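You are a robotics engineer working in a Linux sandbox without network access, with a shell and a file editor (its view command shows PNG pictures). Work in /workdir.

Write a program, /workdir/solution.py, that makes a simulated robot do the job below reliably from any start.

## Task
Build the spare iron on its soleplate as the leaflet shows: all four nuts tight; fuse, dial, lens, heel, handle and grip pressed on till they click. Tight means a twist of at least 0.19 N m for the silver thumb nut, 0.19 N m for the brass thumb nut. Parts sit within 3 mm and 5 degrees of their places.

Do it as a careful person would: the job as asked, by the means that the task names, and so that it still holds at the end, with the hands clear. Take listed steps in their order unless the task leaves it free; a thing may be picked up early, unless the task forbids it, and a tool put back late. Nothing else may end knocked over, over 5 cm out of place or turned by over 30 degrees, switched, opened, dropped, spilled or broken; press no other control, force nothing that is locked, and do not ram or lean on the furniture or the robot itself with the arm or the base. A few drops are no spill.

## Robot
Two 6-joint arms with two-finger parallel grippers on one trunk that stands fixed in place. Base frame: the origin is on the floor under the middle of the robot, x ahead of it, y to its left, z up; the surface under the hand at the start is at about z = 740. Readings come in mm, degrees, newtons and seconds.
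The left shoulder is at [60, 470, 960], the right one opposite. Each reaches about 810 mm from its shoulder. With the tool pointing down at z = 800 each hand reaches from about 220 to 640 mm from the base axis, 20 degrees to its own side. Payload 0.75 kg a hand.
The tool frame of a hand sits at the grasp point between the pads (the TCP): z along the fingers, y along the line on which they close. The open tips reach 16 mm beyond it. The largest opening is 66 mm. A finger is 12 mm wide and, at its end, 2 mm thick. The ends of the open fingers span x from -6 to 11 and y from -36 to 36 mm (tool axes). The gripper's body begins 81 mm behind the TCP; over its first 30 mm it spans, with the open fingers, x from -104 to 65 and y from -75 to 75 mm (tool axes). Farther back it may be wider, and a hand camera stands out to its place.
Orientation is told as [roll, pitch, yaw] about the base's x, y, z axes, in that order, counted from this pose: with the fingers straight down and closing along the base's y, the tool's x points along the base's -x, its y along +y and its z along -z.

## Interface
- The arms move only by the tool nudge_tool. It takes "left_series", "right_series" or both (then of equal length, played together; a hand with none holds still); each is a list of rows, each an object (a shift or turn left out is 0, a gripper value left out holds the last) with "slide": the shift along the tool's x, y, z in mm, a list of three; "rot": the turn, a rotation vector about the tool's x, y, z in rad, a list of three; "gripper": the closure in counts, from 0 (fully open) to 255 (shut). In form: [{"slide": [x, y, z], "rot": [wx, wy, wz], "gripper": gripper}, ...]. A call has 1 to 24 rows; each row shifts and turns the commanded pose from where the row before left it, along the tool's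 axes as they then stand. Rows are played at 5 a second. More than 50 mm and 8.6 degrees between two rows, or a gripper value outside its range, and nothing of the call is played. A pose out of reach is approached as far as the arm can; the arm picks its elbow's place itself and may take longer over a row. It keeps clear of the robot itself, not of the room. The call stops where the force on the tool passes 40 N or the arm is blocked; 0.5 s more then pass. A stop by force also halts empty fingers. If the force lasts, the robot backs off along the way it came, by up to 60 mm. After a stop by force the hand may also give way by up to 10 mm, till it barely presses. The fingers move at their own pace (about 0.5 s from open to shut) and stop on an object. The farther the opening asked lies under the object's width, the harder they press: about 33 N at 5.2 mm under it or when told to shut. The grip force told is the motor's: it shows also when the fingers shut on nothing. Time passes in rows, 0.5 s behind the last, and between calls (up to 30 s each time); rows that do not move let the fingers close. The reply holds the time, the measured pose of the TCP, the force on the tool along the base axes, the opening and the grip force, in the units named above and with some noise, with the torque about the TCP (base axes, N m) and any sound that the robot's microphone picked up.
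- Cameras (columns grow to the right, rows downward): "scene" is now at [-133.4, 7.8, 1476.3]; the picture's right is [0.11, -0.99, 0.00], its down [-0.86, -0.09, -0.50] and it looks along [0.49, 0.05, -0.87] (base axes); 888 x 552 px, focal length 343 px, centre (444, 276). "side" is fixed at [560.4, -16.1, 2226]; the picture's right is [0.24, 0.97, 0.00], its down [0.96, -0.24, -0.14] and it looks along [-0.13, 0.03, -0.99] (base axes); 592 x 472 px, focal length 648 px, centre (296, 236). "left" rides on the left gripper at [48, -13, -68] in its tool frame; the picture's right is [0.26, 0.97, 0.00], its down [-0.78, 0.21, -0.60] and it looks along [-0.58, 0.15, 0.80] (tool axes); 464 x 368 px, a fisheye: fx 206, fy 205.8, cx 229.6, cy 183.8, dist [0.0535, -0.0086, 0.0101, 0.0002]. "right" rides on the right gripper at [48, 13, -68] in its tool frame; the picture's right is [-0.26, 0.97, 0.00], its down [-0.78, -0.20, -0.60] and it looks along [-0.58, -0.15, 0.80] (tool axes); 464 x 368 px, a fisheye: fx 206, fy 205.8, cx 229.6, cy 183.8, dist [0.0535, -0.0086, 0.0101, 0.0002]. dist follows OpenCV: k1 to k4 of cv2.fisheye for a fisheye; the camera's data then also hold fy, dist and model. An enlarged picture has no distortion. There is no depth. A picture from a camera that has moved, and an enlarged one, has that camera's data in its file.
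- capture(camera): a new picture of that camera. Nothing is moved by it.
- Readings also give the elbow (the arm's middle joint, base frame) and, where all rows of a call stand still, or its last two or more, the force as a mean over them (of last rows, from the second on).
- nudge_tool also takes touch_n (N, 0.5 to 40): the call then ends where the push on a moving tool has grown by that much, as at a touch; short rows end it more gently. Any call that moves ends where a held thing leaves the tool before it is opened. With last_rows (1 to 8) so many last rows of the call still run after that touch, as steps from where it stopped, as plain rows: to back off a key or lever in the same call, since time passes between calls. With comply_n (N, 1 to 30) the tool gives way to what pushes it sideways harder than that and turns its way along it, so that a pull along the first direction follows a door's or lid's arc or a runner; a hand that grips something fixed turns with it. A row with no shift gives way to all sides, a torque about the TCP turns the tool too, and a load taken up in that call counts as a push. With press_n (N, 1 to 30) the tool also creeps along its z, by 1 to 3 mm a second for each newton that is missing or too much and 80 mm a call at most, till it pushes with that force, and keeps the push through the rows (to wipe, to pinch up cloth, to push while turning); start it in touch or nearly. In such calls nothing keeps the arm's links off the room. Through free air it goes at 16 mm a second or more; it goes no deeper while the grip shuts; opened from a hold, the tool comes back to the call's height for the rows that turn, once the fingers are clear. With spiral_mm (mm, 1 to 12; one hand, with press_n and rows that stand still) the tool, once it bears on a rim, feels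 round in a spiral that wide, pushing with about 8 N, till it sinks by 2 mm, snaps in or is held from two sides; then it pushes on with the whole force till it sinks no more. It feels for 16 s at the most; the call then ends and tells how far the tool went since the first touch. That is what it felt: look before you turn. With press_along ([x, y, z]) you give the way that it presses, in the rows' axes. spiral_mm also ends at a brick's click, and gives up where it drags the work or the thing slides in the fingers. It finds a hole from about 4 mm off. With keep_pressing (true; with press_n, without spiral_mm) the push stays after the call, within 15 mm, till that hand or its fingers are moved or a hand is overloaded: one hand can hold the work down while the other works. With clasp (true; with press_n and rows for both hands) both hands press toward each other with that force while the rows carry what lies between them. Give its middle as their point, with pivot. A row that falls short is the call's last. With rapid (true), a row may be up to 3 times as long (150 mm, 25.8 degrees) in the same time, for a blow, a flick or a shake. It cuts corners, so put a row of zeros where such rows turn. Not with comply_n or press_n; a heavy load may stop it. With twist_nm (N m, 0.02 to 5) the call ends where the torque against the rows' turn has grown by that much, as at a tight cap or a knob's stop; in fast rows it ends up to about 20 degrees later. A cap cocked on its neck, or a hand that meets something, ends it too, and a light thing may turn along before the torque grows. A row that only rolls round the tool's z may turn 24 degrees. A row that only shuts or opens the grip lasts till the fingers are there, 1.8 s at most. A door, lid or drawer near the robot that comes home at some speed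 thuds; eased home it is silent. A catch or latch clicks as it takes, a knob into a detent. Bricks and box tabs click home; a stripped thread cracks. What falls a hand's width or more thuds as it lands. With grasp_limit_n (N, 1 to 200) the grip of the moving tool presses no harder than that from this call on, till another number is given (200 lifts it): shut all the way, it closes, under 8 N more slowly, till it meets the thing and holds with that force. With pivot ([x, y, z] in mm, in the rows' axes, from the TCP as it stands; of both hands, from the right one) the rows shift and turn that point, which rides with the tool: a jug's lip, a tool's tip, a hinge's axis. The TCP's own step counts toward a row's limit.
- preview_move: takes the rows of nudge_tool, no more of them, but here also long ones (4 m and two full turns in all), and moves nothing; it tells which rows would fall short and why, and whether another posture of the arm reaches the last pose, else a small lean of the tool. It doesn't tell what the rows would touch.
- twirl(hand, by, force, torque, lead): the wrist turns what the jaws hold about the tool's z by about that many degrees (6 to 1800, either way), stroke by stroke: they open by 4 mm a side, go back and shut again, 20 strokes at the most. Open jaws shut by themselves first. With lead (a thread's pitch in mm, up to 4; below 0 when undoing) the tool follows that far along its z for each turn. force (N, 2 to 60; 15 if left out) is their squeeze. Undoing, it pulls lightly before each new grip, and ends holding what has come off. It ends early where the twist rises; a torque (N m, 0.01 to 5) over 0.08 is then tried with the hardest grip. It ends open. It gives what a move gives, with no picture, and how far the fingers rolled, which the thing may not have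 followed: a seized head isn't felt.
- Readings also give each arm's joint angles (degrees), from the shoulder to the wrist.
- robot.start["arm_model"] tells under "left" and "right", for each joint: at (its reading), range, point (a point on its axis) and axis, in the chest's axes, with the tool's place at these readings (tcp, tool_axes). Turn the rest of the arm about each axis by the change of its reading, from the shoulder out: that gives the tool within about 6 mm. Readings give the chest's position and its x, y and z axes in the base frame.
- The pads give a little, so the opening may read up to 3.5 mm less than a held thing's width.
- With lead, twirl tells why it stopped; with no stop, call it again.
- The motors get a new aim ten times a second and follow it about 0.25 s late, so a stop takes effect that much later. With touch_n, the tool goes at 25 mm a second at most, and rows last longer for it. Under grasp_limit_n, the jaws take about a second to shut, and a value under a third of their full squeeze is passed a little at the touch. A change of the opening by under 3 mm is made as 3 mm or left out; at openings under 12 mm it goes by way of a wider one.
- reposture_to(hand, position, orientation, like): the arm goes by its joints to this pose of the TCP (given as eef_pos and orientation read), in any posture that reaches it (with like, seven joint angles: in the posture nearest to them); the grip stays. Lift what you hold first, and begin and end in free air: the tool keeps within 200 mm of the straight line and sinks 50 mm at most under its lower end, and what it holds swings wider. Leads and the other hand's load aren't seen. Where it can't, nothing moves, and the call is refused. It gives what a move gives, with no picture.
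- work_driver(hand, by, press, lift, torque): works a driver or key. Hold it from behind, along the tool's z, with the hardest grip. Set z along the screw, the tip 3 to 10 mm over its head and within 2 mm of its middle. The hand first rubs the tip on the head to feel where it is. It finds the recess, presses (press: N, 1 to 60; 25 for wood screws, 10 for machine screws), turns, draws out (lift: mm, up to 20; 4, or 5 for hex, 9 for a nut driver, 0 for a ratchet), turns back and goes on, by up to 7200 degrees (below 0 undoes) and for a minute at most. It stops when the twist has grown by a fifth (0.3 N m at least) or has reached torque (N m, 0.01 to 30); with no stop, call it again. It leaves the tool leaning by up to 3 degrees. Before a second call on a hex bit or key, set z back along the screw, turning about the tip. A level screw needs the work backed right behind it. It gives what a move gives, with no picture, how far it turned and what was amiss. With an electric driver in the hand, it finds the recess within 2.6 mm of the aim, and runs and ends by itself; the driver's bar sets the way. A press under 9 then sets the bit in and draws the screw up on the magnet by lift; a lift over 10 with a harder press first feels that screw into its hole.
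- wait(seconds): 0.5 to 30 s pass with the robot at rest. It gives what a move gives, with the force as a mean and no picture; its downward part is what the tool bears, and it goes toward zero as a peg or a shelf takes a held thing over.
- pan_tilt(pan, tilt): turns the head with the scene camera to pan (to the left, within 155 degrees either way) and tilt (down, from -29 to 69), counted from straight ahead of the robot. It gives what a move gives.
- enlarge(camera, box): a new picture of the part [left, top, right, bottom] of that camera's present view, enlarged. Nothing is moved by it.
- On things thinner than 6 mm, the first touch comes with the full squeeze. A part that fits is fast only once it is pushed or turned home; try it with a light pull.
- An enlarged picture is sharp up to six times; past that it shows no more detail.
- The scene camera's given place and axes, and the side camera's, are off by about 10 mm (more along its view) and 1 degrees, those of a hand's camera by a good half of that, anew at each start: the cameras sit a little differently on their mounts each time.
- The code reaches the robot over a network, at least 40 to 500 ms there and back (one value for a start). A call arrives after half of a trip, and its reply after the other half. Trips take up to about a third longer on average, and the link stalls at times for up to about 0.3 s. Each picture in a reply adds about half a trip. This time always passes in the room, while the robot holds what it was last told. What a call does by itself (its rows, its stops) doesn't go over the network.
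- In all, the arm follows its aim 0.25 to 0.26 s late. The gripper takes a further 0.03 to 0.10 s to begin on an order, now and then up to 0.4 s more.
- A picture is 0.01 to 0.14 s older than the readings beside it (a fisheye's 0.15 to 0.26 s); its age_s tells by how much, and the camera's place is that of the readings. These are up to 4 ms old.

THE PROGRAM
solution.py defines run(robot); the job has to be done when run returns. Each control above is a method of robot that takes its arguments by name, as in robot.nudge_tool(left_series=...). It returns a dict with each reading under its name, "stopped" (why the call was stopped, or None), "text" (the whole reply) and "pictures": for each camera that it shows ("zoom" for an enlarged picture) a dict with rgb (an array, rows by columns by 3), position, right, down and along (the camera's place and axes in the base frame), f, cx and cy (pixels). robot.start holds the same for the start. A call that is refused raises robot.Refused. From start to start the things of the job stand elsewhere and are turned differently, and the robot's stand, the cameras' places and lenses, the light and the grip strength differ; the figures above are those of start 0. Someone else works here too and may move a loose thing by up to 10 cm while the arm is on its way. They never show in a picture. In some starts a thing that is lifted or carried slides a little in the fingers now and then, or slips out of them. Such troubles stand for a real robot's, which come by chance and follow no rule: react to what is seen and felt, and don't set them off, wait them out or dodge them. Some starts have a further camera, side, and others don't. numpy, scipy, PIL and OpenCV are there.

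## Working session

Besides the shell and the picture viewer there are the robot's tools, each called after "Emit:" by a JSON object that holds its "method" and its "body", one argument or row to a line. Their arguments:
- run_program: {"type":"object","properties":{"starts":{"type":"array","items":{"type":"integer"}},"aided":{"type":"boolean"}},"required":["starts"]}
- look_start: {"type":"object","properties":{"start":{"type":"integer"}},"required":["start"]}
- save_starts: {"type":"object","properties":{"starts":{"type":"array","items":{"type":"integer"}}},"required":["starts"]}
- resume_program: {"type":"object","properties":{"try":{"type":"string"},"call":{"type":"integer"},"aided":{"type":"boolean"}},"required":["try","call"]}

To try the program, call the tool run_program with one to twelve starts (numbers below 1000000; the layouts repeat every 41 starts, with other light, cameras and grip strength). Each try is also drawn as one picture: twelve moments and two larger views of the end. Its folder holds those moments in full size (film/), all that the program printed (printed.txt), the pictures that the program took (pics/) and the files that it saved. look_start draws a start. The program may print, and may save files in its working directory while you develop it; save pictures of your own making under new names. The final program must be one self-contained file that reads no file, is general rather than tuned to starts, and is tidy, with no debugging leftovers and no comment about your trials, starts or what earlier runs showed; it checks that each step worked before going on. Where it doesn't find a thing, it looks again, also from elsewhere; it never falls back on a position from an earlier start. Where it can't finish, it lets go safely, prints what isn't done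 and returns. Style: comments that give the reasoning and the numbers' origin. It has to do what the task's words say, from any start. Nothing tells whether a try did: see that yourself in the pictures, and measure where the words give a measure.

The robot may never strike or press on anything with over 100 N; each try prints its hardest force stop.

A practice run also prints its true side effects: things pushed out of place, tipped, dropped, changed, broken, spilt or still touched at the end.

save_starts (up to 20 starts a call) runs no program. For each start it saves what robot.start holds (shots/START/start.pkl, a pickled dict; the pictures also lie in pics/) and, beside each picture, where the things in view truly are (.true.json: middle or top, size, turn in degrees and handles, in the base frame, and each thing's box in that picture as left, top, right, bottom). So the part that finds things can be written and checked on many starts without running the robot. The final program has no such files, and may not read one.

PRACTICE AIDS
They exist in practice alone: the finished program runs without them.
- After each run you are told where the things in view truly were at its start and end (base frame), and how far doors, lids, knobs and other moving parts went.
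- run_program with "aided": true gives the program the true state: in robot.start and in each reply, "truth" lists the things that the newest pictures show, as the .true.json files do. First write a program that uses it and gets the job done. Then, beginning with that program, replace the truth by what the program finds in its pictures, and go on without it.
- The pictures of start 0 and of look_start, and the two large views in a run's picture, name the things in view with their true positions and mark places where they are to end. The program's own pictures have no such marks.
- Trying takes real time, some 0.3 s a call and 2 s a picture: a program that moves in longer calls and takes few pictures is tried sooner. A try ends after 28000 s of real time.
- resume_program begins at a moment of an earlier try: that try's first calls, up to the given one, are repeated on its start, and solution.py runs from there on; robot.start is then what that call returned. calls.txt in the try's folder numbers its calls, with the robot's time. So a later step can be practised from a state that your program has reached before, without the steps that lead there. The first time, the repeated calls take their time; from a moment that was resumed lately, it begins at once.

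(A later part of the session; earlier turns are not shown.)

```bash
cd /workdir && cat src/70_task.py
```

```text
# ---------------------------------------------------------------------------------------------------------------------
# Handling parts
# ---------------------------------------------------------------------------------------------------------------------

def is_at_jig(point):
    return abs(point[0]) < 140 and abs(point[1]) < 90


class Hands:
    """The two arms at the bench: looking at parts, taking them and setting them down."""

    def __init__(self, robot):
        self.robot = robot
        self.arms = [Arm(robot, side) for side in ("left", "right")]
        self.scene, self.active = Scene(Head(robot)), None
        self.tried = []  # the poses at which the fingers have reached for parts
        self.handled = None  # the part last reached for
        self.held = self.grasp = None  # the part in the fingers
        self.in_hand = self.as_taken = None  # its pose in the tool's axes, now and when the fingers shut

    # Getting about ------------------------------------------------------------------------------------------------

    def prepare(self, kinds):
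        """Finds the bench and a part of each of the kinds, and calibrates the arms."""
        for arm in self.arms:
            arm.start_up()
        self.scene.head.find_bench()
        unseen = self.scene.survey(kinds)
        for arm in self.arms:
            arm.base = self.scene.head.base
            self.calibrate(arm)
        for kind in unseen:
            self.search_by_hand(kind)

    def use(self, arm):
        """One arm works at a time; the other waits out of the way."""
        if self.active not in (None, arm):
            self.go(self.active.parked)
        self.active = arm

    def go(self, goal, opening=None):
        """Takes the working arm, with what it holds, to a pose or to joint angles."""
        arm = self.active
        load = None if self.held is None else apply(self.in_hand, self.held.shape.cloud(5.0))
        travel(arm, goal if goal.ndim == 1 else arm.joints(goal), self.scene.room(self.held), load, opening)

    def view_from(self, point, distance, direction, clear=15):
        """Brings the camera to look at a point from a distance, as nearly along a direction as it can."""
        arm = self.active
        poses, q = stances(arm, np.asarray(point, float), distance)
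        merit = unit(point - (poses @ arm.mount)[:, :3, 3]) @ unit(direction) - 0.02 * abs(q - arm.q).max(1)
        merit -= 0.1 * (joint_room(q) < rad(8))
        room = self.scene.room()
        for k in np.argsort(-merit):
            if room.hand_gap(poses[k], OPEN, 8) > clear:
                self.go(q[k], OPEN)
                return True
        return False

    def outward(self, point, swing=0, dip=45):
        """The direction to a point from the working arm's shoulder, swung aside and dipping by so many degrees."""
        way = point - apply(self.active.base, self.active.shoulder[:3, 3])
        return (rot_z(math.atan2(way[1], way[0]) + rad(swing)) @ rot_y(rad(dip)))[:3, 0]

    def calibrate(self, arm):
        """Finds the camera's mount, then looks at the jig from several sides to learn where the hand truly is."""
        self.use(arm)
        if not arm.find_mount():
            raise Trouble(f"the {arm.side} camera does not show its fingers")
        point, good = np.array([-25.0 * arm.way, 0, 40]), 0
        for distance, swing, dip in ((280, 0, 45), (200, 50, 40), (200, -50, 40), (170, 20, 70), (200, 0, 35), (170, -30, 65)):
            if good < 4 and self.view_from(point, distance, self.outward(point, swing, dip), 15 if good else 45):
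                good += arm.sight(self.scene.bench, [arm.look()], self.scene.screens())
        note("calibrated", arm.side, good, (arm.mount - arm.told_mount)[:3, 3])
        if good < 2:
            raise Trouble(f"the {arm.side} camera does not find the jig")

    # Looking ------------------------------------------------------------------------------------------------------

    def views_of(self, points, margin=10):
        """An enlarged and a wide view from where the hand stands, with the arm's calibration brought up to date."""
        arm = self.active
        arm.relax()
        views = [arm.zoom(points, margin), arm.look()]
        if self.held is not None:
            self.held.T = arm.tool() @ self.in_hand
        # Over the jig only the jig counts: the work may have shifted it, or a board.
        at_jig = is_at_jig(np.mean(points, 0))
        for stray in (1, 8) if at_jig else (1,):
            if arm.sight(STAND if at_jig else self.scene.bench, views, self.scene.screens(), 2 if stray == 1 else 6, stray):
                break
        return views

    def examine(self, part):
        """Fits a part to what the hand's camera shows. False if it is not where it was thought to be."""
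        views = self.views_of(part.points(), 20)
        screens = [self.active.blinds(), *self.scene.screens(part), (SOLE, np.eye(4))]
        found = locate(views, part.shape, part.T, part.doubt, screens, 4, 0.5)
        note("examine", part, found, views)
        if found.support < 0.45 and not part.fitted:  # it may lie in another way than it seemed to from afar
            other = Trial(views[0], self.scene, screens).try_at(part.kind, part.middle(), thorough=True)
            note("trial", part, other, views)
            if other.support > found.support + 0.1:
                found = fit(views, part.shape, other.T, doubt(2, 4), screens)
        if found.support < 0.33:
            return False
        if not part.fitted:
            found = tell_apart(views, part.kind, found, screens, loyalty=1.0)
            part.studied |= found.evidence > 1
        part.T, part.examined = found.T, True
        for other in self.scene.loose():  # the fingers will pass close by its neighbours
            if other is not part and not part.fitted and np.linalg.norm(other.points() - part.middle(), axis=1).min() < 70:
                found = locate(views[::-1], other.shape, other.T, other.doubt, [screens[0], *self.scene.screens(other)], 2, 0.5)
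                note("neighbour", other, found.support, found.count, found.step[:3], np.degrees(found.step[3:]))
                if found.support > 0.45 and found.count > 60:
                    other.T = found.T
        return True

    def examine_from_about(self, part, swings=(0, 60, -60)):
        """Looks at a part from one side after another, till it is seen."""
        return any(self.view_from(part.middle(), 120 + part.shape.radius, self.outward(part.middle(), swing, 50))
                   and self.examine(part) for swing in swings)

    def study(self, part):
        """The fuse's outline is the same whichever long face it lies on, so its holes are looked for on both sides."""
        for double in part.kind.doubles:
            inward = (part.T @ double)[:3, 2]
            if not part.studied and abs(inward[2]) < 0.5 and self.view_from(part.middle(), 140, inward - 0.8 * UP):
                before = part.T
                self.examine(part)
                part.studied |= before[:3, 2] @ part.T[:3, 2] < 0.5
        part.studied = True

    def look_round(self, kind=None, near=None):
        """Surveys the table anew, with the arms out of the way. False if a part of a kind is wanted, and not found."""
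        self.use(None)
        return not self.scene.survey([kind] if kind else []) or self.search_by_hand(kind, near)

    def search_by_hand(self, kind, near=None):
        """Looks for a part with the hands' cameras, all over the table but first near a point."""
        spots = [np.array([x, y, 10.0]) for x in range(-480, 481, 160) for y in (-140, 20, 180)]
        if near is not None:
            spots = [near * (1, 1, 0.5), *sorted(spots, key=lambda spot: np.linalg.norm(spot - near))]
        for spot in spots:
            self.use(self.arms[int(spot[0] > 0)])
            if self.view_from(spot, 240, self.outward(spot, 0, 75), 30):
                view = plan_view(self.views_of(spot + ring(circle(120, n=8), 0), 0)[:1], spot[:2] - 140, spot[:2] + 140)
                if not Search(view, self.scene, [self.active.blinds()]).find([kind]):
                    note("found by hand", kind, self.scene.parts[-1].middle(), self.scene.parts[-1].T[2, :3])
                    return True
        return False

    # Taking and leaving -------------------------------------------------------------------------------------------

    def pick(self, part, route):
        """Takes a part by the route's grasp. False if a closer look calls for a new plan."""
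        self.use(self.arms[route.arm])
        self.handled = part
        if part.name == "fuse" and not part.studied:
            self.study(part)
            return False
        arm, grasp, planned = self.active, route.grasp, part.T
        hover = shift(0, 0, HOVER) @ part.T @ route.skew @ route.hold @ shift(0, 0, -grasp.slide)
        self.go(hover, OPEN if self.scene.room(part).hand_gap(hover, OPEN, 5) > 5 else route.width + PLAY)
        if not self.examine(part):
            if not self.examine_from_about(part):
                raise Missing(f"the {part.name} is not where it was")
            self.go(hover)
        part.doubt = doubt(1.5, 3)
        T, room = part.T @ route.skew @ route.hold, self.scene.room(part)
        rise = needed_rise(room, T, route.width, grasp.slack)[0]
        if np.linalg.norm(part.T[:3, 3] - planned[:3, 3]) > 8 or skew_between(planned, part.T) > 10 or rise > grasp.slack + 1:
            return False
        self.tried.append(T)
        T = shift(0, 0, min(rise, grasp.slack)) @ T
        openings = np.minimum(route.width + np.array([22, 14, PLAY, LEAST_PLAY]), OPEN)
        opening = next((width for width in openings if room.hand_gap(T, width) > 0), openings[-1])
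        before = T @ shift(0, 0, -grasp.slide)
        above = np.clip(part.points()[:, 2].max() - apply(before, TIP)[2], 0, 25) + 8
        arm.line(shift(0, 0, above) @ before, 80, opening=opening)
        arm.settle(shift(0, 0, above - 3) @ before, within=1.2 if opening > route.width + PLAY else 0.7)
        short = arm.lower(before, end=-0.5, stride=4)
        if grasp.slide and short < grasp.slack + 2:
            arm.line(T, 40)
            arm.settle(T)
        note("grasp", part, short, arm.offset(T), opening, np.degrees(arm.q))
        if short > grasp.slack + 2:
            raise Trouble(f"something is in the way of the fingers at the {part.name}")
        arm.grip(0)
        note("width", part, arm.width, grasp.width)
        if not -5 < arm.width - grasp.width < 3:
            arm.grip(opening)
            raise Trouble(f"the fingers did not shut on the {part.name}")
        # The fingers draw the part to the middle between them.
        in_hand = inv(arm.tool()) @ part.T @ route.skew
        self.in_hand = self.as_taken = shift(0, -apply(in_hand @ route.hold, TIP)[1], 0) @ in_hand
        self.held, self.grasp = part, grasp
        self.lift(30)
        self.check_hold([arm.zoom(self.held_points())])
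        return True

    def held_points(self):
        return apply(self.active.tool() @ self.in_hand, self.held.shape.points)

    def holding(self):
        return self.held is not None and self.active.width > self.grasp.width - 5

    def lift(self, least):
        """Lifts the held part straight up, clear of any peg, stud or neighbour."""
        arm, part = self.active, self.held
        for _ in range(3):
            height = max(least, 12 - self.scene.room(part).gap(arm.tool() @ self.in_hand, part.shape.cloud(4.0), 6))
            if height <= 0 or arm.hoist(height):
                return
            if not part.kind.heavy or is_at_jig(part.middle()):
                break
            # What the shoulder can't raise at full stretch, it can after sliding it nearer.
            arm.line(shift(-30 * self.outward(part.middle(), 0, 0)) @ arm.tool(), 40)
        raise Trouble(f"the {part.name} does not come up")

    def check_hold(self, views, firm=True):
        """Finds how the held part sits between the fingers. It can slide and swing only along their faces."""
        arm, part = self.active, self.held
        tool = arm.tool(views[0].q)
        part.T = tool @ self.in_hand
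        if not self.holding():
            raise Missing(f"the {part.name} slipped out of the fingers")
        to_middle, best = lever(part.middle() - apply(tool, TIP)), Fit(part.T)
        for slid in (2, 6):
            if best.support < 0.42:
                covariance = to_middle @ doubt((slid, 0.6, slid), (2.5, 3 * slid, 2.5), tool) @ to_middle.T
                found = locate(views, part.shape, part.T, covariance, [arm.blinds()], 2 + slid, 0.45)
                best = found if found.support > best.support + 0.12 else best
        note("hold", part, best, views)
        if best.support > 0.28:
            part.T, self.in_hand = best.T, inv(tool) @ best.T
        moved = self.in_hand @ inv(self.as_taken)
        slid = apply(moved, TIP) - TIP  # the fingers lap a part by 6 mm or more, so it has less room to slide out than aside
        if firm and (slid[2] > 5 or np.linalg.norm(slid) > 10 or np.linalg.norm(vector_of(moved)) > rad(25)):
            raise Trouble(f"the {part.name} has slid in the fingers")

    def best_twin(self, T, above, drop, ahead=()):
        """The twin of pose T at which the held part is best put down, or None. It may be let go of drop mm too high.
        ahead lists turns (degrees, clockwise) that the hand had best be able to make from there."""
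        arm, twins = self.active, self.held.kind.twins
        poses = T @ twins @ inv(self.in_hand)
        rises, costs = needed_rise(self.scene.room(self.held), poses, self.grasp.width, drop)
        costs = costs + strain(arm, poses, above, 0) + 0.15 * abs(arm.joints(poses) - arm.q).max(1)
        for angle in ahead:
            costs += np.minimum(strain(arm, turn(-rad(angle) * UP, T[:3, 3]) @ poses, 0, 0), 2)
        costs[rises > drop + 2] = np.inf
        return twins[costs.argmin()] if np.isfinite(costs.min()) else None

    def withdraw(self):
        """Lifts the hand straight up till it has room to open fully."""
        arm = self.active
        arm.rise(max(HOVER, 8 - self.scene.room().hand_gap(arm.tool(), OPEN, 4)))

    def release(self):
        """Opens the fingers no wider than there is room for, and lifts the hand clear."""
        arm, part, room = self.active, self.held, self.scene.room(self.held)
        part.T = arm.tool() @ self.in_hand
        openings = np.minimum(self.grasp.width + np.array([18, 12, PLAY, LEAST_PLAY]), OPEN)
        arm.load = 0.0
        arm.grip(next((width for width in openings if room.hand_gap(arm.tool(), width) > -1), openings[-1]))
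        self.held = None
        if self.grasp.slide:
            arm.line(arm.tool() @ shift(0, 0, -self.grasp.slide), 60)
        self.withdraw()

    def set_down(self, rest, drop=3):
        """Sets the held part down at a resting place, from drop mm above it at most. False if the hand can't get there."""
        arm, part = self.active, self.held
        for T in releases(part.kind, rest):
            twin = self.best_twin(T, HOVER, drop)
            if twin is not None:
                break
        else:
            return False
        self.go(shift(0, 0, 20) @ T @ twin @ inv(self.in_hand))
        self.check_hold(self.views_of(self.held_points()), firm=False)
        goal = T @ twin @ inv(self.in_hand)
        rise = needed_rise(self.scene.room(part), goal, self.grasp.width, drop)[0]
        arm.line(shift(0, 0, rise + 9) @ goal, 60)
        arm.lower(goal, end=max(rise - 1, -0.5))
        self.release()
        part.T, part.doubt = rest @ twin, doubt((2, 2, 0.4), (1, 1, 5))
        return True

    def put_aside(self, shun=None):
        """Sets the held part down on the nearest free ground (but well away from a part to shun), turned as little as
        may be, to be taken anew."""
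        arm, part = self.active, self.held
        self.lift(0)
        here = arm.tool() @ self.in_hand

        def effort(T):
            tilt = min(angle_between(here[2, :3], up) for up in (T @ part.kind.twins)[:, 2, :3])
            near = shun is not None and np.linalg.norm(T[:3, 3] - shun.middle()) < part.shape.radius + shun.shape.radius + 60
            return np.linalg.norm(T[:2, 3] - here[:2, 3]) + 300 * tilt + 1000 * near

        places = sorted(resting_places(part.kind, self.scene.room(part)), key=effort)
        if not any(self.set_down(T, drop) for drop in (3, 9) for T in places):
            raise Trouble(f"there is no place to set the {part.name} down")

    def let_go(self):
        """Frees the hand. A part that is not on its guides is put aside or, failing that, straight down."""
        if not self.held.fitted:
            try:
                return self.put_aside()
            except Trouble:
                if not self.holding():
                    raise
            arm = self.active
            gap = self.scene.room(self.held).gap(arm.tool() @ self.in_hand, self.held.shape.cloud(4.0), 0)
            arm.lower(arm.tool(), end=-gap, stride=6)
            self.held.doubt = doubt(6, 10)
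        self.release()

    def make_way(self, part, goal):
        """For a part that no hand can take: has a closer look, or else moves the neighbour that is in the way."""
        self.handled = part
        if not part.examined:
            self.use(self.arms[int(part.middle()[0] > 0)])
            if not self.examine_from_about(part):
                raise Missing(f"the {part.name} is not where it was")
            return
        others = [other for other in self.scene.loose() if other is not part]
        for other in sorted(others, key=lambda other: np.linalg.norm(other.points() - part.middle(), axis=1).min())[:4]:
            route = (plan(part, self.arms, self.scene.room(part, other), self.tried, goal)
                     and plan(other, self.arms, self.scene.room(other), self.tried))
            if route:
                note("make way", other)
                if self.pick(other, route):
                    self.put_aside(part)
                return
        raise Missing(f"no hand can get at the {part.name}")
```

```bash
cd /workdir && cat src/80_job.py
```

```text
# ---------------------------------------------------------------------------------------------------------------------
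# The job
# ---------------------------------------------------------------------------------------------------------------------

class Step:
    """A step of the leaflet. The part's origin goes to (x, 0, z). It comes in sideways above the height over, and on
    the way down meets its guide (the soleplate, unless a part is named) at the height entry. Then it rests, or is
    screwed down a thread of some pitch, or stops 2 mm short till it is pressed at a spot (x, y) of its own, and clicks.
    If it stays higher than it should by more than snag, it is caught on an edge."""

    def __init__(self, name, x, z, entry, over=0.0, guide=None, pitch=None, spot=None, snag=3.0):
        self.name, self.kind, self.home = name, KINDS[name], shift(x, 0, z)
        self.entry, self.over = entry - z, max(over, entry) - z
        self.guide, self.pitch, self.spot, self.snag = guide, pitch, spot, snag + 2 * bool(spot)
        self.drop = 0 if pitch or spot else 4  # a part that only rests may fall the last few mm
        self.part, self.tight, self.done, self.presses = None, False, False, 0

    def twin(self, T):
        """The twin of a pose that is turned most like home."""
        twins = T @ self.kind.twins
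        return twins[np.trace(inv(self.home) @ twins, axis1=1, axis2=2).argmax()]

    def error(self, T):
        """How far a pose is beside home and above it, and by how many degrees it is turned from it."""
        off = inv(self.home) @ self.twin(T)
        middle = apply(off, self.kind.shape.middle) - self.kind.shape.middle
        turned = angle_between(off[:3, 2], UP) if self.kind.round else np.linalg.norm(vector_of(off))
        return np.hypot(*middle[:2]), middle[2], math.degrees(turned)


def leaflet():
    return [Step("element", 0, SOLE_TOP, STUD_TOP),
            Step("insulator", 0, 29.8, STUD_TOP),
            Step("pressure plate", 0, 33.8, STUD_TOP),
            *(Step("silver nut", x, 41.8, STUD_TOP, pitch=1.25) for x in STUDS),
            Step("terminal block", -82, SOLE_TOP, 35.2, 45),
            Step("thermostat", -10, 41.8, 47.4, 53, "pressure plate"),
            *(Step("spacer", x, 52.8, STUD_TOP) for x in STUDS),
            Step("fuse", -82, 39.8, 45.5, guide="terminal block", spot=(0, 0)),
            Step("skirt", 0, 19.8, SOLE_TOP, STUD_TOP, snag=1.4),  # it can ride on the soleplate's 2 mm step
            Step("hood", 0, 44.8, 59.2, STUD_TOP),
            *(Step("brass nut", x, 73.8, STUD_TOP, pitch=1.0) for x in STUDS),
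            Step("heel", -85.1, 73.8, 82.8, 115, "hood", spot=(6, 0)),
            Step("lens", 62.3, 73.8, 80.3, guide="hood", spot=(0, 0)),
            Step("dial", -10, 74.8, 82.8, 85, "thermostat", spot=(0, 0)),
            Step("handle", 0, 73.8, 84.8, 87, spot=(-10, 0)),
            Step("grip", 0, 124.0, 129.2, guide="handle", spot=(-23, 0))]


# Where to feel for a hole that was missed: on two rings, within the 1.3 mm that the narrowest chamfer catches.
SEARCH = [r * np.array([math.cos(a), math.sin(a)]) for r, n in ((1.4, 5), (2.8, 9)) for a in np.arange(n) * 2 * math.pi / n]
ROUND = np.array([rot_z(-rad(angle)) for angle in range(0, 360, 5)])  # clockwise, as a nut is done up
NUT_OPENING = 35.0
TWIST = 0.25  # N m: above the 0.19 that is asked for, and below the 0.35 at which a nut turns in the fingers


class Job(Hands):
    def __init__(self, robot):
        super().__init__(robot)
        self.steps = leaflet()

    def build(self):
        self.prepare([step.kind for step in self.steps])
        for step in self.steps:
            self.do(step)

    def do(self, step):
        """Works at a step, by whatever its part's state calls for, till a look shows it done."""
        trouble = None
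        for _ in range(14):
            try:
                if trouble:
                    self.recover(step, trouble)
                elif step.part is None or not step.part.fitted:
                    self.fetch(step)
                    self.put_on(step)
                elif step.pitch:
                    self.screw(step)
                else:
                    self.press(step)
                trouble = None
                if step.part is not None and step.part.fitted and self.check(step):
                    step.done = True
                    self.scene.map_heights()
                    return
            except Trouble as raised:
                note("TROUBLE", step, raised)
                trouble = raised
        raise Trouble(f"the {step.name} could not be fitted" + (f": {trouble}" if trouble else ""))

    def recover(self, step, trouble):
        """Gets the hand free, has a fresh look at the table, and finds the part again if it is lost."""
        part, arm, lost = self.handled, self.active, isinstance(trouble, Missing)
        if self.holding():
            self.let_go()
        elif self.held is not None:
            part.T, self.held, arm.load, lost = step.home if part.fitted else arm.tool() @ self.in_hand, None, 0.0, True
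        if arm is not None and self.scene.room().hand_gap(arm.tool(), OPEN, 4) < 10:
            self.withdraw()
        if lost and part in self.scene.loose():
            self.scene.forget(part)
            self.look_round(part.kind, part.middle())
        else:
            self.look_round()

    def check(self, step):
        """Whether the step is done: the part has clicked, or is tight, or, if it only rests, is seen at home. One that
        three looks from different sides do not show on its guides counts as loose again."""
        part, seen = step.part, False
        if step.tight or step.spot and any(arm.clicked for arm in self.arms):
            note("clicked", part, *step.error(part.T), apply(step.twin(part.T), (0, 0, 0)) - step.home[:3, 3])
            T = step.twin(part.T)
            part.T = shift(*T[:2, 3], step.home[2, 3]) @ rot_z(math.atan2(T[1, 0], T[0, 0]))
            return True
        placed, part.doubt = part.T, doubt((1.2, 1.2, 5 if step.pitch else 2), 2)
        # From where the hand let go, the camera sees too little of the largest parts.
        for swings in ((0, 25) if part.shape.radius > 90 else (), (50, 0), (-50, 20)):
            if self.examine_from_about(part, swings) if swings else self.examine(part):
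                seen, (beside, above, turned) = True, step.error(part.T)
                note("check", part, beside, above, turned)
                if step.spot or step.pitch:  # ready to be pressed or screwed
                    if step.presses < 3 and beside < 4 and turned < 12 and above < step.entry + 1:
                        return False
                elif beside < 3 and turned < 4.5 and above < 2.2:
                    return True
        part.fitted, step.presses = False, 0
        if not seen:
            part.T = placed
            raise Missing(f"the {part.name} is not on its place")
        return False

    # Putting on ---------------------------------------------------------------------------------------------------

    def fetch(self, step):
        """Takes up a part for the step, in a hold in which it can be put on."""
        for _ in range(10):
            parts = [part for part in self.scene.loose() if part.kind is step.kind]
            if not parts:
                step.part = None
                if not self.look_round(step.kind):
                    raise Trouble(f"the {step.name} is nowhere to be seen")
                continue
            goal = Station(step.kind, step.home, self.arms, step.over + 14).check(self.scene.room(*parts), step.drop)
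            routes = [(plan(part, self.arms, self.scene.room(part), self.tried, goal), part) for part in parts]
            route, step.part = min(routes, key=lambda pair: pair[0].cost if pair[0] else np.inf)
            note("route", step, *((route.cost, route.arm, step.kind.grasps.index(route.grasp), route.target is not None and route.target[:3, 3]) if route else ()))
            if route is None:
                self.make_way(step.part, goal)
            elif self.pick(step.part, route):
                if route.target is None:
                    return
                if not self.set_down(route.target):
                    self.put_aside()
        raise Trouble(f"the {step.name} can't be got into a hold that fits it")

    def find_home(self, step, views):
        """Where the step's part belongs, by what the views show of the thing that guides it."""
        guide = next((other for other in self.steps if other.name == step.guide), None)
        screens = [self.active.blinds(), *self.scene.screens(guide and guide.part)]
        if guide is None:
            found = fit(views, SOLE, np.eye(4), doubt((0.8, 0.8, 0.4), (0.15, 0.15, 0.3)), screens, (6, 4, 3))
            note("guide", step, found, views, SOLE)
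            return found.T @ step.home if found.support > 0.3 else step.home
        found = fit(views, guide.kind.shape, guide.part.T, doubt((0.8, 0.8, 0.4), (0.15, 0.15, 0.7)),
                    [*screens, (SOLE, np.eye(4))], (6, 4, 3))
        note("guide", step, found, views, guide.kind.shape)
        # The guide is level, whatever the fit says, and of its twins the one that faces like its home counts.
        twins = (found.T if found.support > 0.3 else guide.part.T) @ guide.kind.twins
        T = twins[twins[:, 0, 0].argmax()]
        at = apply(T @ inv(guide.home), step.home[:3, 3])
        return shift(*at[:2], step.home[2, 3]) @ rot_z(0 if step.name == "dial" else math.atan2(T[1, 0], T[0, 0]))

    def put_on(self, step):
        """Brings the held part over its place, lowers it onto its guides, starts or presses it, and lets go."""
        arm, part = self.active, self.held
        for either in self.arms:
            either.clicked = False
        twin = self.best_twin(step.home, step.over + 14, step.drop, (45, 90, 135) if step.pitch else ())
        if twin is None:
            raise Trouble(f"the {part.name} is not held so that it can be put on")
        self.go(shift(0, 0, step.over + 14) @ step.home @ twin @ inv(self.in_hand))
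        if step.over > step.entry + 20:
            self.check_hold(self.views_of(self.held_points()))
            arm.settle(shift(0, 0, step.over + 8) @ step.home @ twin @ inv(self.in_hand), within=1.5)
            arm.line(shift(0, 0, step.entry + 10) @ step.home @ twin @ inv(self.in_hand), 40)
        for _ in range(3):
            views = self.views_of(np.vstack([self.held_points(), self.held_points() - 14 * UP]))
            self.check_hold(views)
            goal = self.find_home(step, views) @ twin @ inv(self.in_hand)
            point = apply(self.in_hand @ inv(twin), (0, 0, 0))  # the place on the tool that is to meet the guide
            room = self.scene.room(part)
            rise = max(needed_rise(room, goal, self.grasp.width, step.drop)[0], min(-room.hand_gap(goal, arm.width, 1), step.drop))
            arm.line(shift(0, 0, step.entry + 7) @ goal, 60)
            arm.settle(shift(0, 0, step.entry + 4) @ goal, point)
            part.fitted = True
            if self.enter(step, goal, point, rise):
                return self.release()
            part.fitted = False
            arm.line(shift(0, 0, step.entry + 12) @ goal, 60)
        part.studied = False
        raise Trouble(f"the {part.name} does not go on")

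    def enter(self, step, goal, point, rise):
        """Lowers the part to the goal, or to so far above it as the fingers must stay. False if it misses its guides."""
        arm, radius = self.active, step.kind.shape.radius
        if step.name == "brass nut":  # its thread begins at the stud's tip
            height = arm.lower(goal, point, step.entry - 6, 2)
        else:
            entered = max(step.entry - (2.5 if step.spot else 4), rise + 1)
            height = arm.lower(goal, point, entered - 0.8, 2.5, 7, SEARCH)
            note("entry", step, height, step.entry, arm.offset(goal, point), rise)
            if height > entered + 1:
                arm.stir(goal, point, radius, 2.2)
                height = arm.lower(goal, point, entered - 0.8, 2.5)
                note("stirred in", step, height)
            if height > entered + 1:
                return False
            height = arm.lower(goal, point, rise - 0.5, 6 if step.entry > 20 else 3)
        for reach in () if step.pitch else (1.5, 2.2, 3.0):
            if height > rise + step.snag:
                note("snag", step, height, rise)
                arm.stir(goal, point, radius, reach)
                height = arm.lower(goal, point, rise - 0.5)
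        note("seat", step, height, rise, arm.offset(goal, point))
        if step.pitch:
            self.start_thread(step, shift(0, 0, height) @ goal)
        # A push through a hold that is off to one side would tip the part; it is then pressed from above instead.
        elif step.spot and np.hypot(*(apply(inv(self.in_hand), TIP)[:2] - step.spot)) < 25:
            self.push(goal, point)
        return True

    # Clicking -----------------------------------------------------------------------------------------------------

    def push(self, goal, point):
        """Pushes a point of the tool down toward the goal, harder and harder, till something clicks."""
        arm = self.active
        # The task gives 6 to 24 N for such fits. The reading holds up to 8 N of friction, and shows about half of each
        # newton that is asked for.
        for force in range(12, 80, 8):
            if arm.clicked:
                break
            height = arm.offset(goal, point)[2]
            stopped = arm.step(shift(0, 0, height - 1) @ goal, force, point, lead=0.5)
            note("push", "", force, arm.offset(goal, point), arm.force, stopped, arm.clicked)
            if stopped or arm.force[2] > 32 or arm.offset(goal, point)[2] < -5:
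                break

    def press(self, step):
        """Presses a part that sits on its guides home with the shut fingertips."""
        part, room = step.part, self.scene.room()
        step.presses += 1
        spot = apply(part.T, (*step.spot, 0))
        spot[2] = room.top(spot, 1)
        poses = np.array([pointing(spot + 5 * math.sin(rad(lean)) * UP, rad(heading), rad(lean), rad(roll))
                          for lean in (0, 10, 20, 30, 40, 48) for heading in range(0, 360, 15) for roll in (0, 90, 180, 270)])
        costs = np.array([strain(arm, poses, 30) + 0.3 * (arm is not self.active) for arm in self.arms])
        reached = np.isfinite(costs).any(0)
        costs[:, reached] += np.where(room.hand_gap(shift(0, 0, 3) @ poses[reached], 0) > 0, 0, np.inf)
        if not np.isfinite(costs.min()):
            raise Trouble(f"no hand can press the {part.name}")
        side, best = np.unravel_index(costs.argmin(), costs.shape)
        self.use(self.arms[side])
        arm = self.active
        self.go(shift(0, 0, 30) @ poses[best], 0)
        self.views_of(part.points())
        arm.line(shift(0, 0, 8) @ poses[best], 60)
        arm.settle(shift(0, 0, 5) @ poses[best])
        arm.lower(poses[best], end=-step.entry)
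        self.push(shift(0, 0, -step.error(part.T)[1]) @ poses[best], TIP)
        arm.rise(HOVER)
        arm.grip(OPEN)

    # Screwing -----------------------------------------------------------------------------------------------------

    @staticmethod
    def arcs(arm, poses, room):
        """For each of the tool's poses round a nut, by how many more it can go on: half a turn at the most."""
        q = arm.joints(poses)
        good = joint_room(q) > rad(3)
        good[good] = room.hand_gap(poses[good], NUT_OPENING - 2) > -0.5
        good &= np.roll(good, -1) & (abs(np.roll(q, -1, 0) - q).max(1) < rad(13))
        return np.array([np.argmin(np.append(np.roll(good, -k)[:36], False)) for k in range(len(poses))])

    def start_thread(self, step, T):
        """Turns the nut as far as the present hold allows, pushing lightly, so that it catches before it is let go of."""
        arm = self.active
        poses = step.home @ ROUND @ inv(step.home) @ T
        count = self.arcs(arm, poses, self.scene.room(step.part))[0]
        note("start", step, count * 5)
        if count:
            arm.follow(arm.timed(arm.joints(poses[:count + 1]), 150), push=4)

    def screw(self, step):
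        """Does the nut up stroke by stroke, till the twist stops two strokes in a row with the nut seen to be down."""
        nut, room, choices = step.part, self.scene.room(step.part), []
        for arm, grasp in itertools.product(self.arms, step.kind.grasps):
            if grasp.T[0, 2] > -1e-6:  # leaning the other way is the same as half a turn further round
                counts = self.arcs(arm, step.home @ ROUND @ grasp.T, room)
                merit = counts.max() * (1 if arm is self.active else 0.8) - 8 * angle_between(grasp.T[:3, 2], -UP)
                longest = np.nonzero(counts == counts.max())[0]
                choices.append((merit - 99 * (counts.max() < 3), arm, grasp, longest[len(longest) // 2], counts.max()))
        _, arm, grasp, first, count = max(choices, key=lambda choice: choice[0])
        note("arc", step, arm.side, count * 5, math.degrees(angle_between(grasp.T[:3, 2], -UP)))
        if count < 3:
            raise Trouble(f"no hand has room to turn the {step.name}")
        poses = step.home @ np.roll(ROUND, -first, 0)[:count + 1] @ grasp.T
        height = max(step.error(nut.T)[1], 0)
        self.use(arm)
        self.go(shift(0, 0, height + 35) @ poses[0], NUT_OPENING)
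        self.views_of(nut.points())
        arm.line(shift(0, 0, height + 12) @ poses[0])
        arm.lower(poses[0], end=height, stride=4)
        turned_when_down = 0.0
        for _ in range(14):
            turns, stops = self.strokes(poses, height, step.pitch)
            nut.T, nut.doubt = shift(0, 0, max(height - turns * step.pitch, 0)) @ step.home, doubt((0.7, 0.7, 2), 1.5)
            if not self.examine(nut):
                break
            before, height = height, max(step.error(nut.T)[1], 0)
            note("screwed", step, turns, stops, height, before - height)
            # A weak grip slips on a nut that is tight, before the twist is felt.
            turned_when_down += turns * (max(before, height) < 1)
            step.tight = height < 2.2 if stops == 2 else turned_when_down > 4
            if step.tight or stops == 2 or before - height < 0.3 * turns * step.pitch and height > 1:
                break
        self.withdraw()

    def strokes(self, poses, height, pitch):
        """Turns a nut that is so high above its seat by two turns or so, and ends with the fingers open round it.
        Returns the turns made and the number of strokes in a row that the twist has stopped."""
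        arm, turns, stops = self.active, 0.0, 0
        while turns < 2 and stops < 2:
            heights = np.maximum(height - pitch * (turns + np.arange(len(poses)) / len(ROUND)), 0)
            path = arm.joints(np.array([shift(0, 0, z) @ T for z, T in zip(heights, poses)]))
            stopped = arm.follow(arm.timed(path, 150, 11), 0, rapid=True, twist_nm=TWIST)
            reached = abs(path - arm.q).max(1).argmin()
            if stopped:
                note("stop", "", stopped[:75], reached * 5, heights[reached], arm.torque[2] * 100, arm.width)
            if stopped and "torque" not in stopped:
                arm.grip(NUT_OPENING)
                raise Trouble(f"the hand was stopped while turning ({stopped})")
            turns += reached / len(ROUND)
            stops = (stops + 1 if reached < 12 else 1) if stopped else 0
            back = arm.joints(shift(0, 0, heights[reached]) @ poses[max(reached, 1)::-1])
            arm.follow(arm.timed(back, 150, 13), NUT_OPENING, rapid=True)
        return turns, stops

    # Ending -------------------------------------------------------------------------------------------------------

    def finish(self):
        """Lets go of anything that is still held, and takes the hands clear."""
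        if self.holding():
            self.let_go()
        self.use(None)


def run(robot):
    job = Job(robot)
    for stage in (job.build, job.finish):
        try:
            stage()
        except (Trouble, robot.Refused) as trouble:
            print("Stopped:", trouble)
    left = [step.name for step in job.steps if not step.done]
    print("Not done: " + ", ".join(left) if left else "The iron is built.")
```

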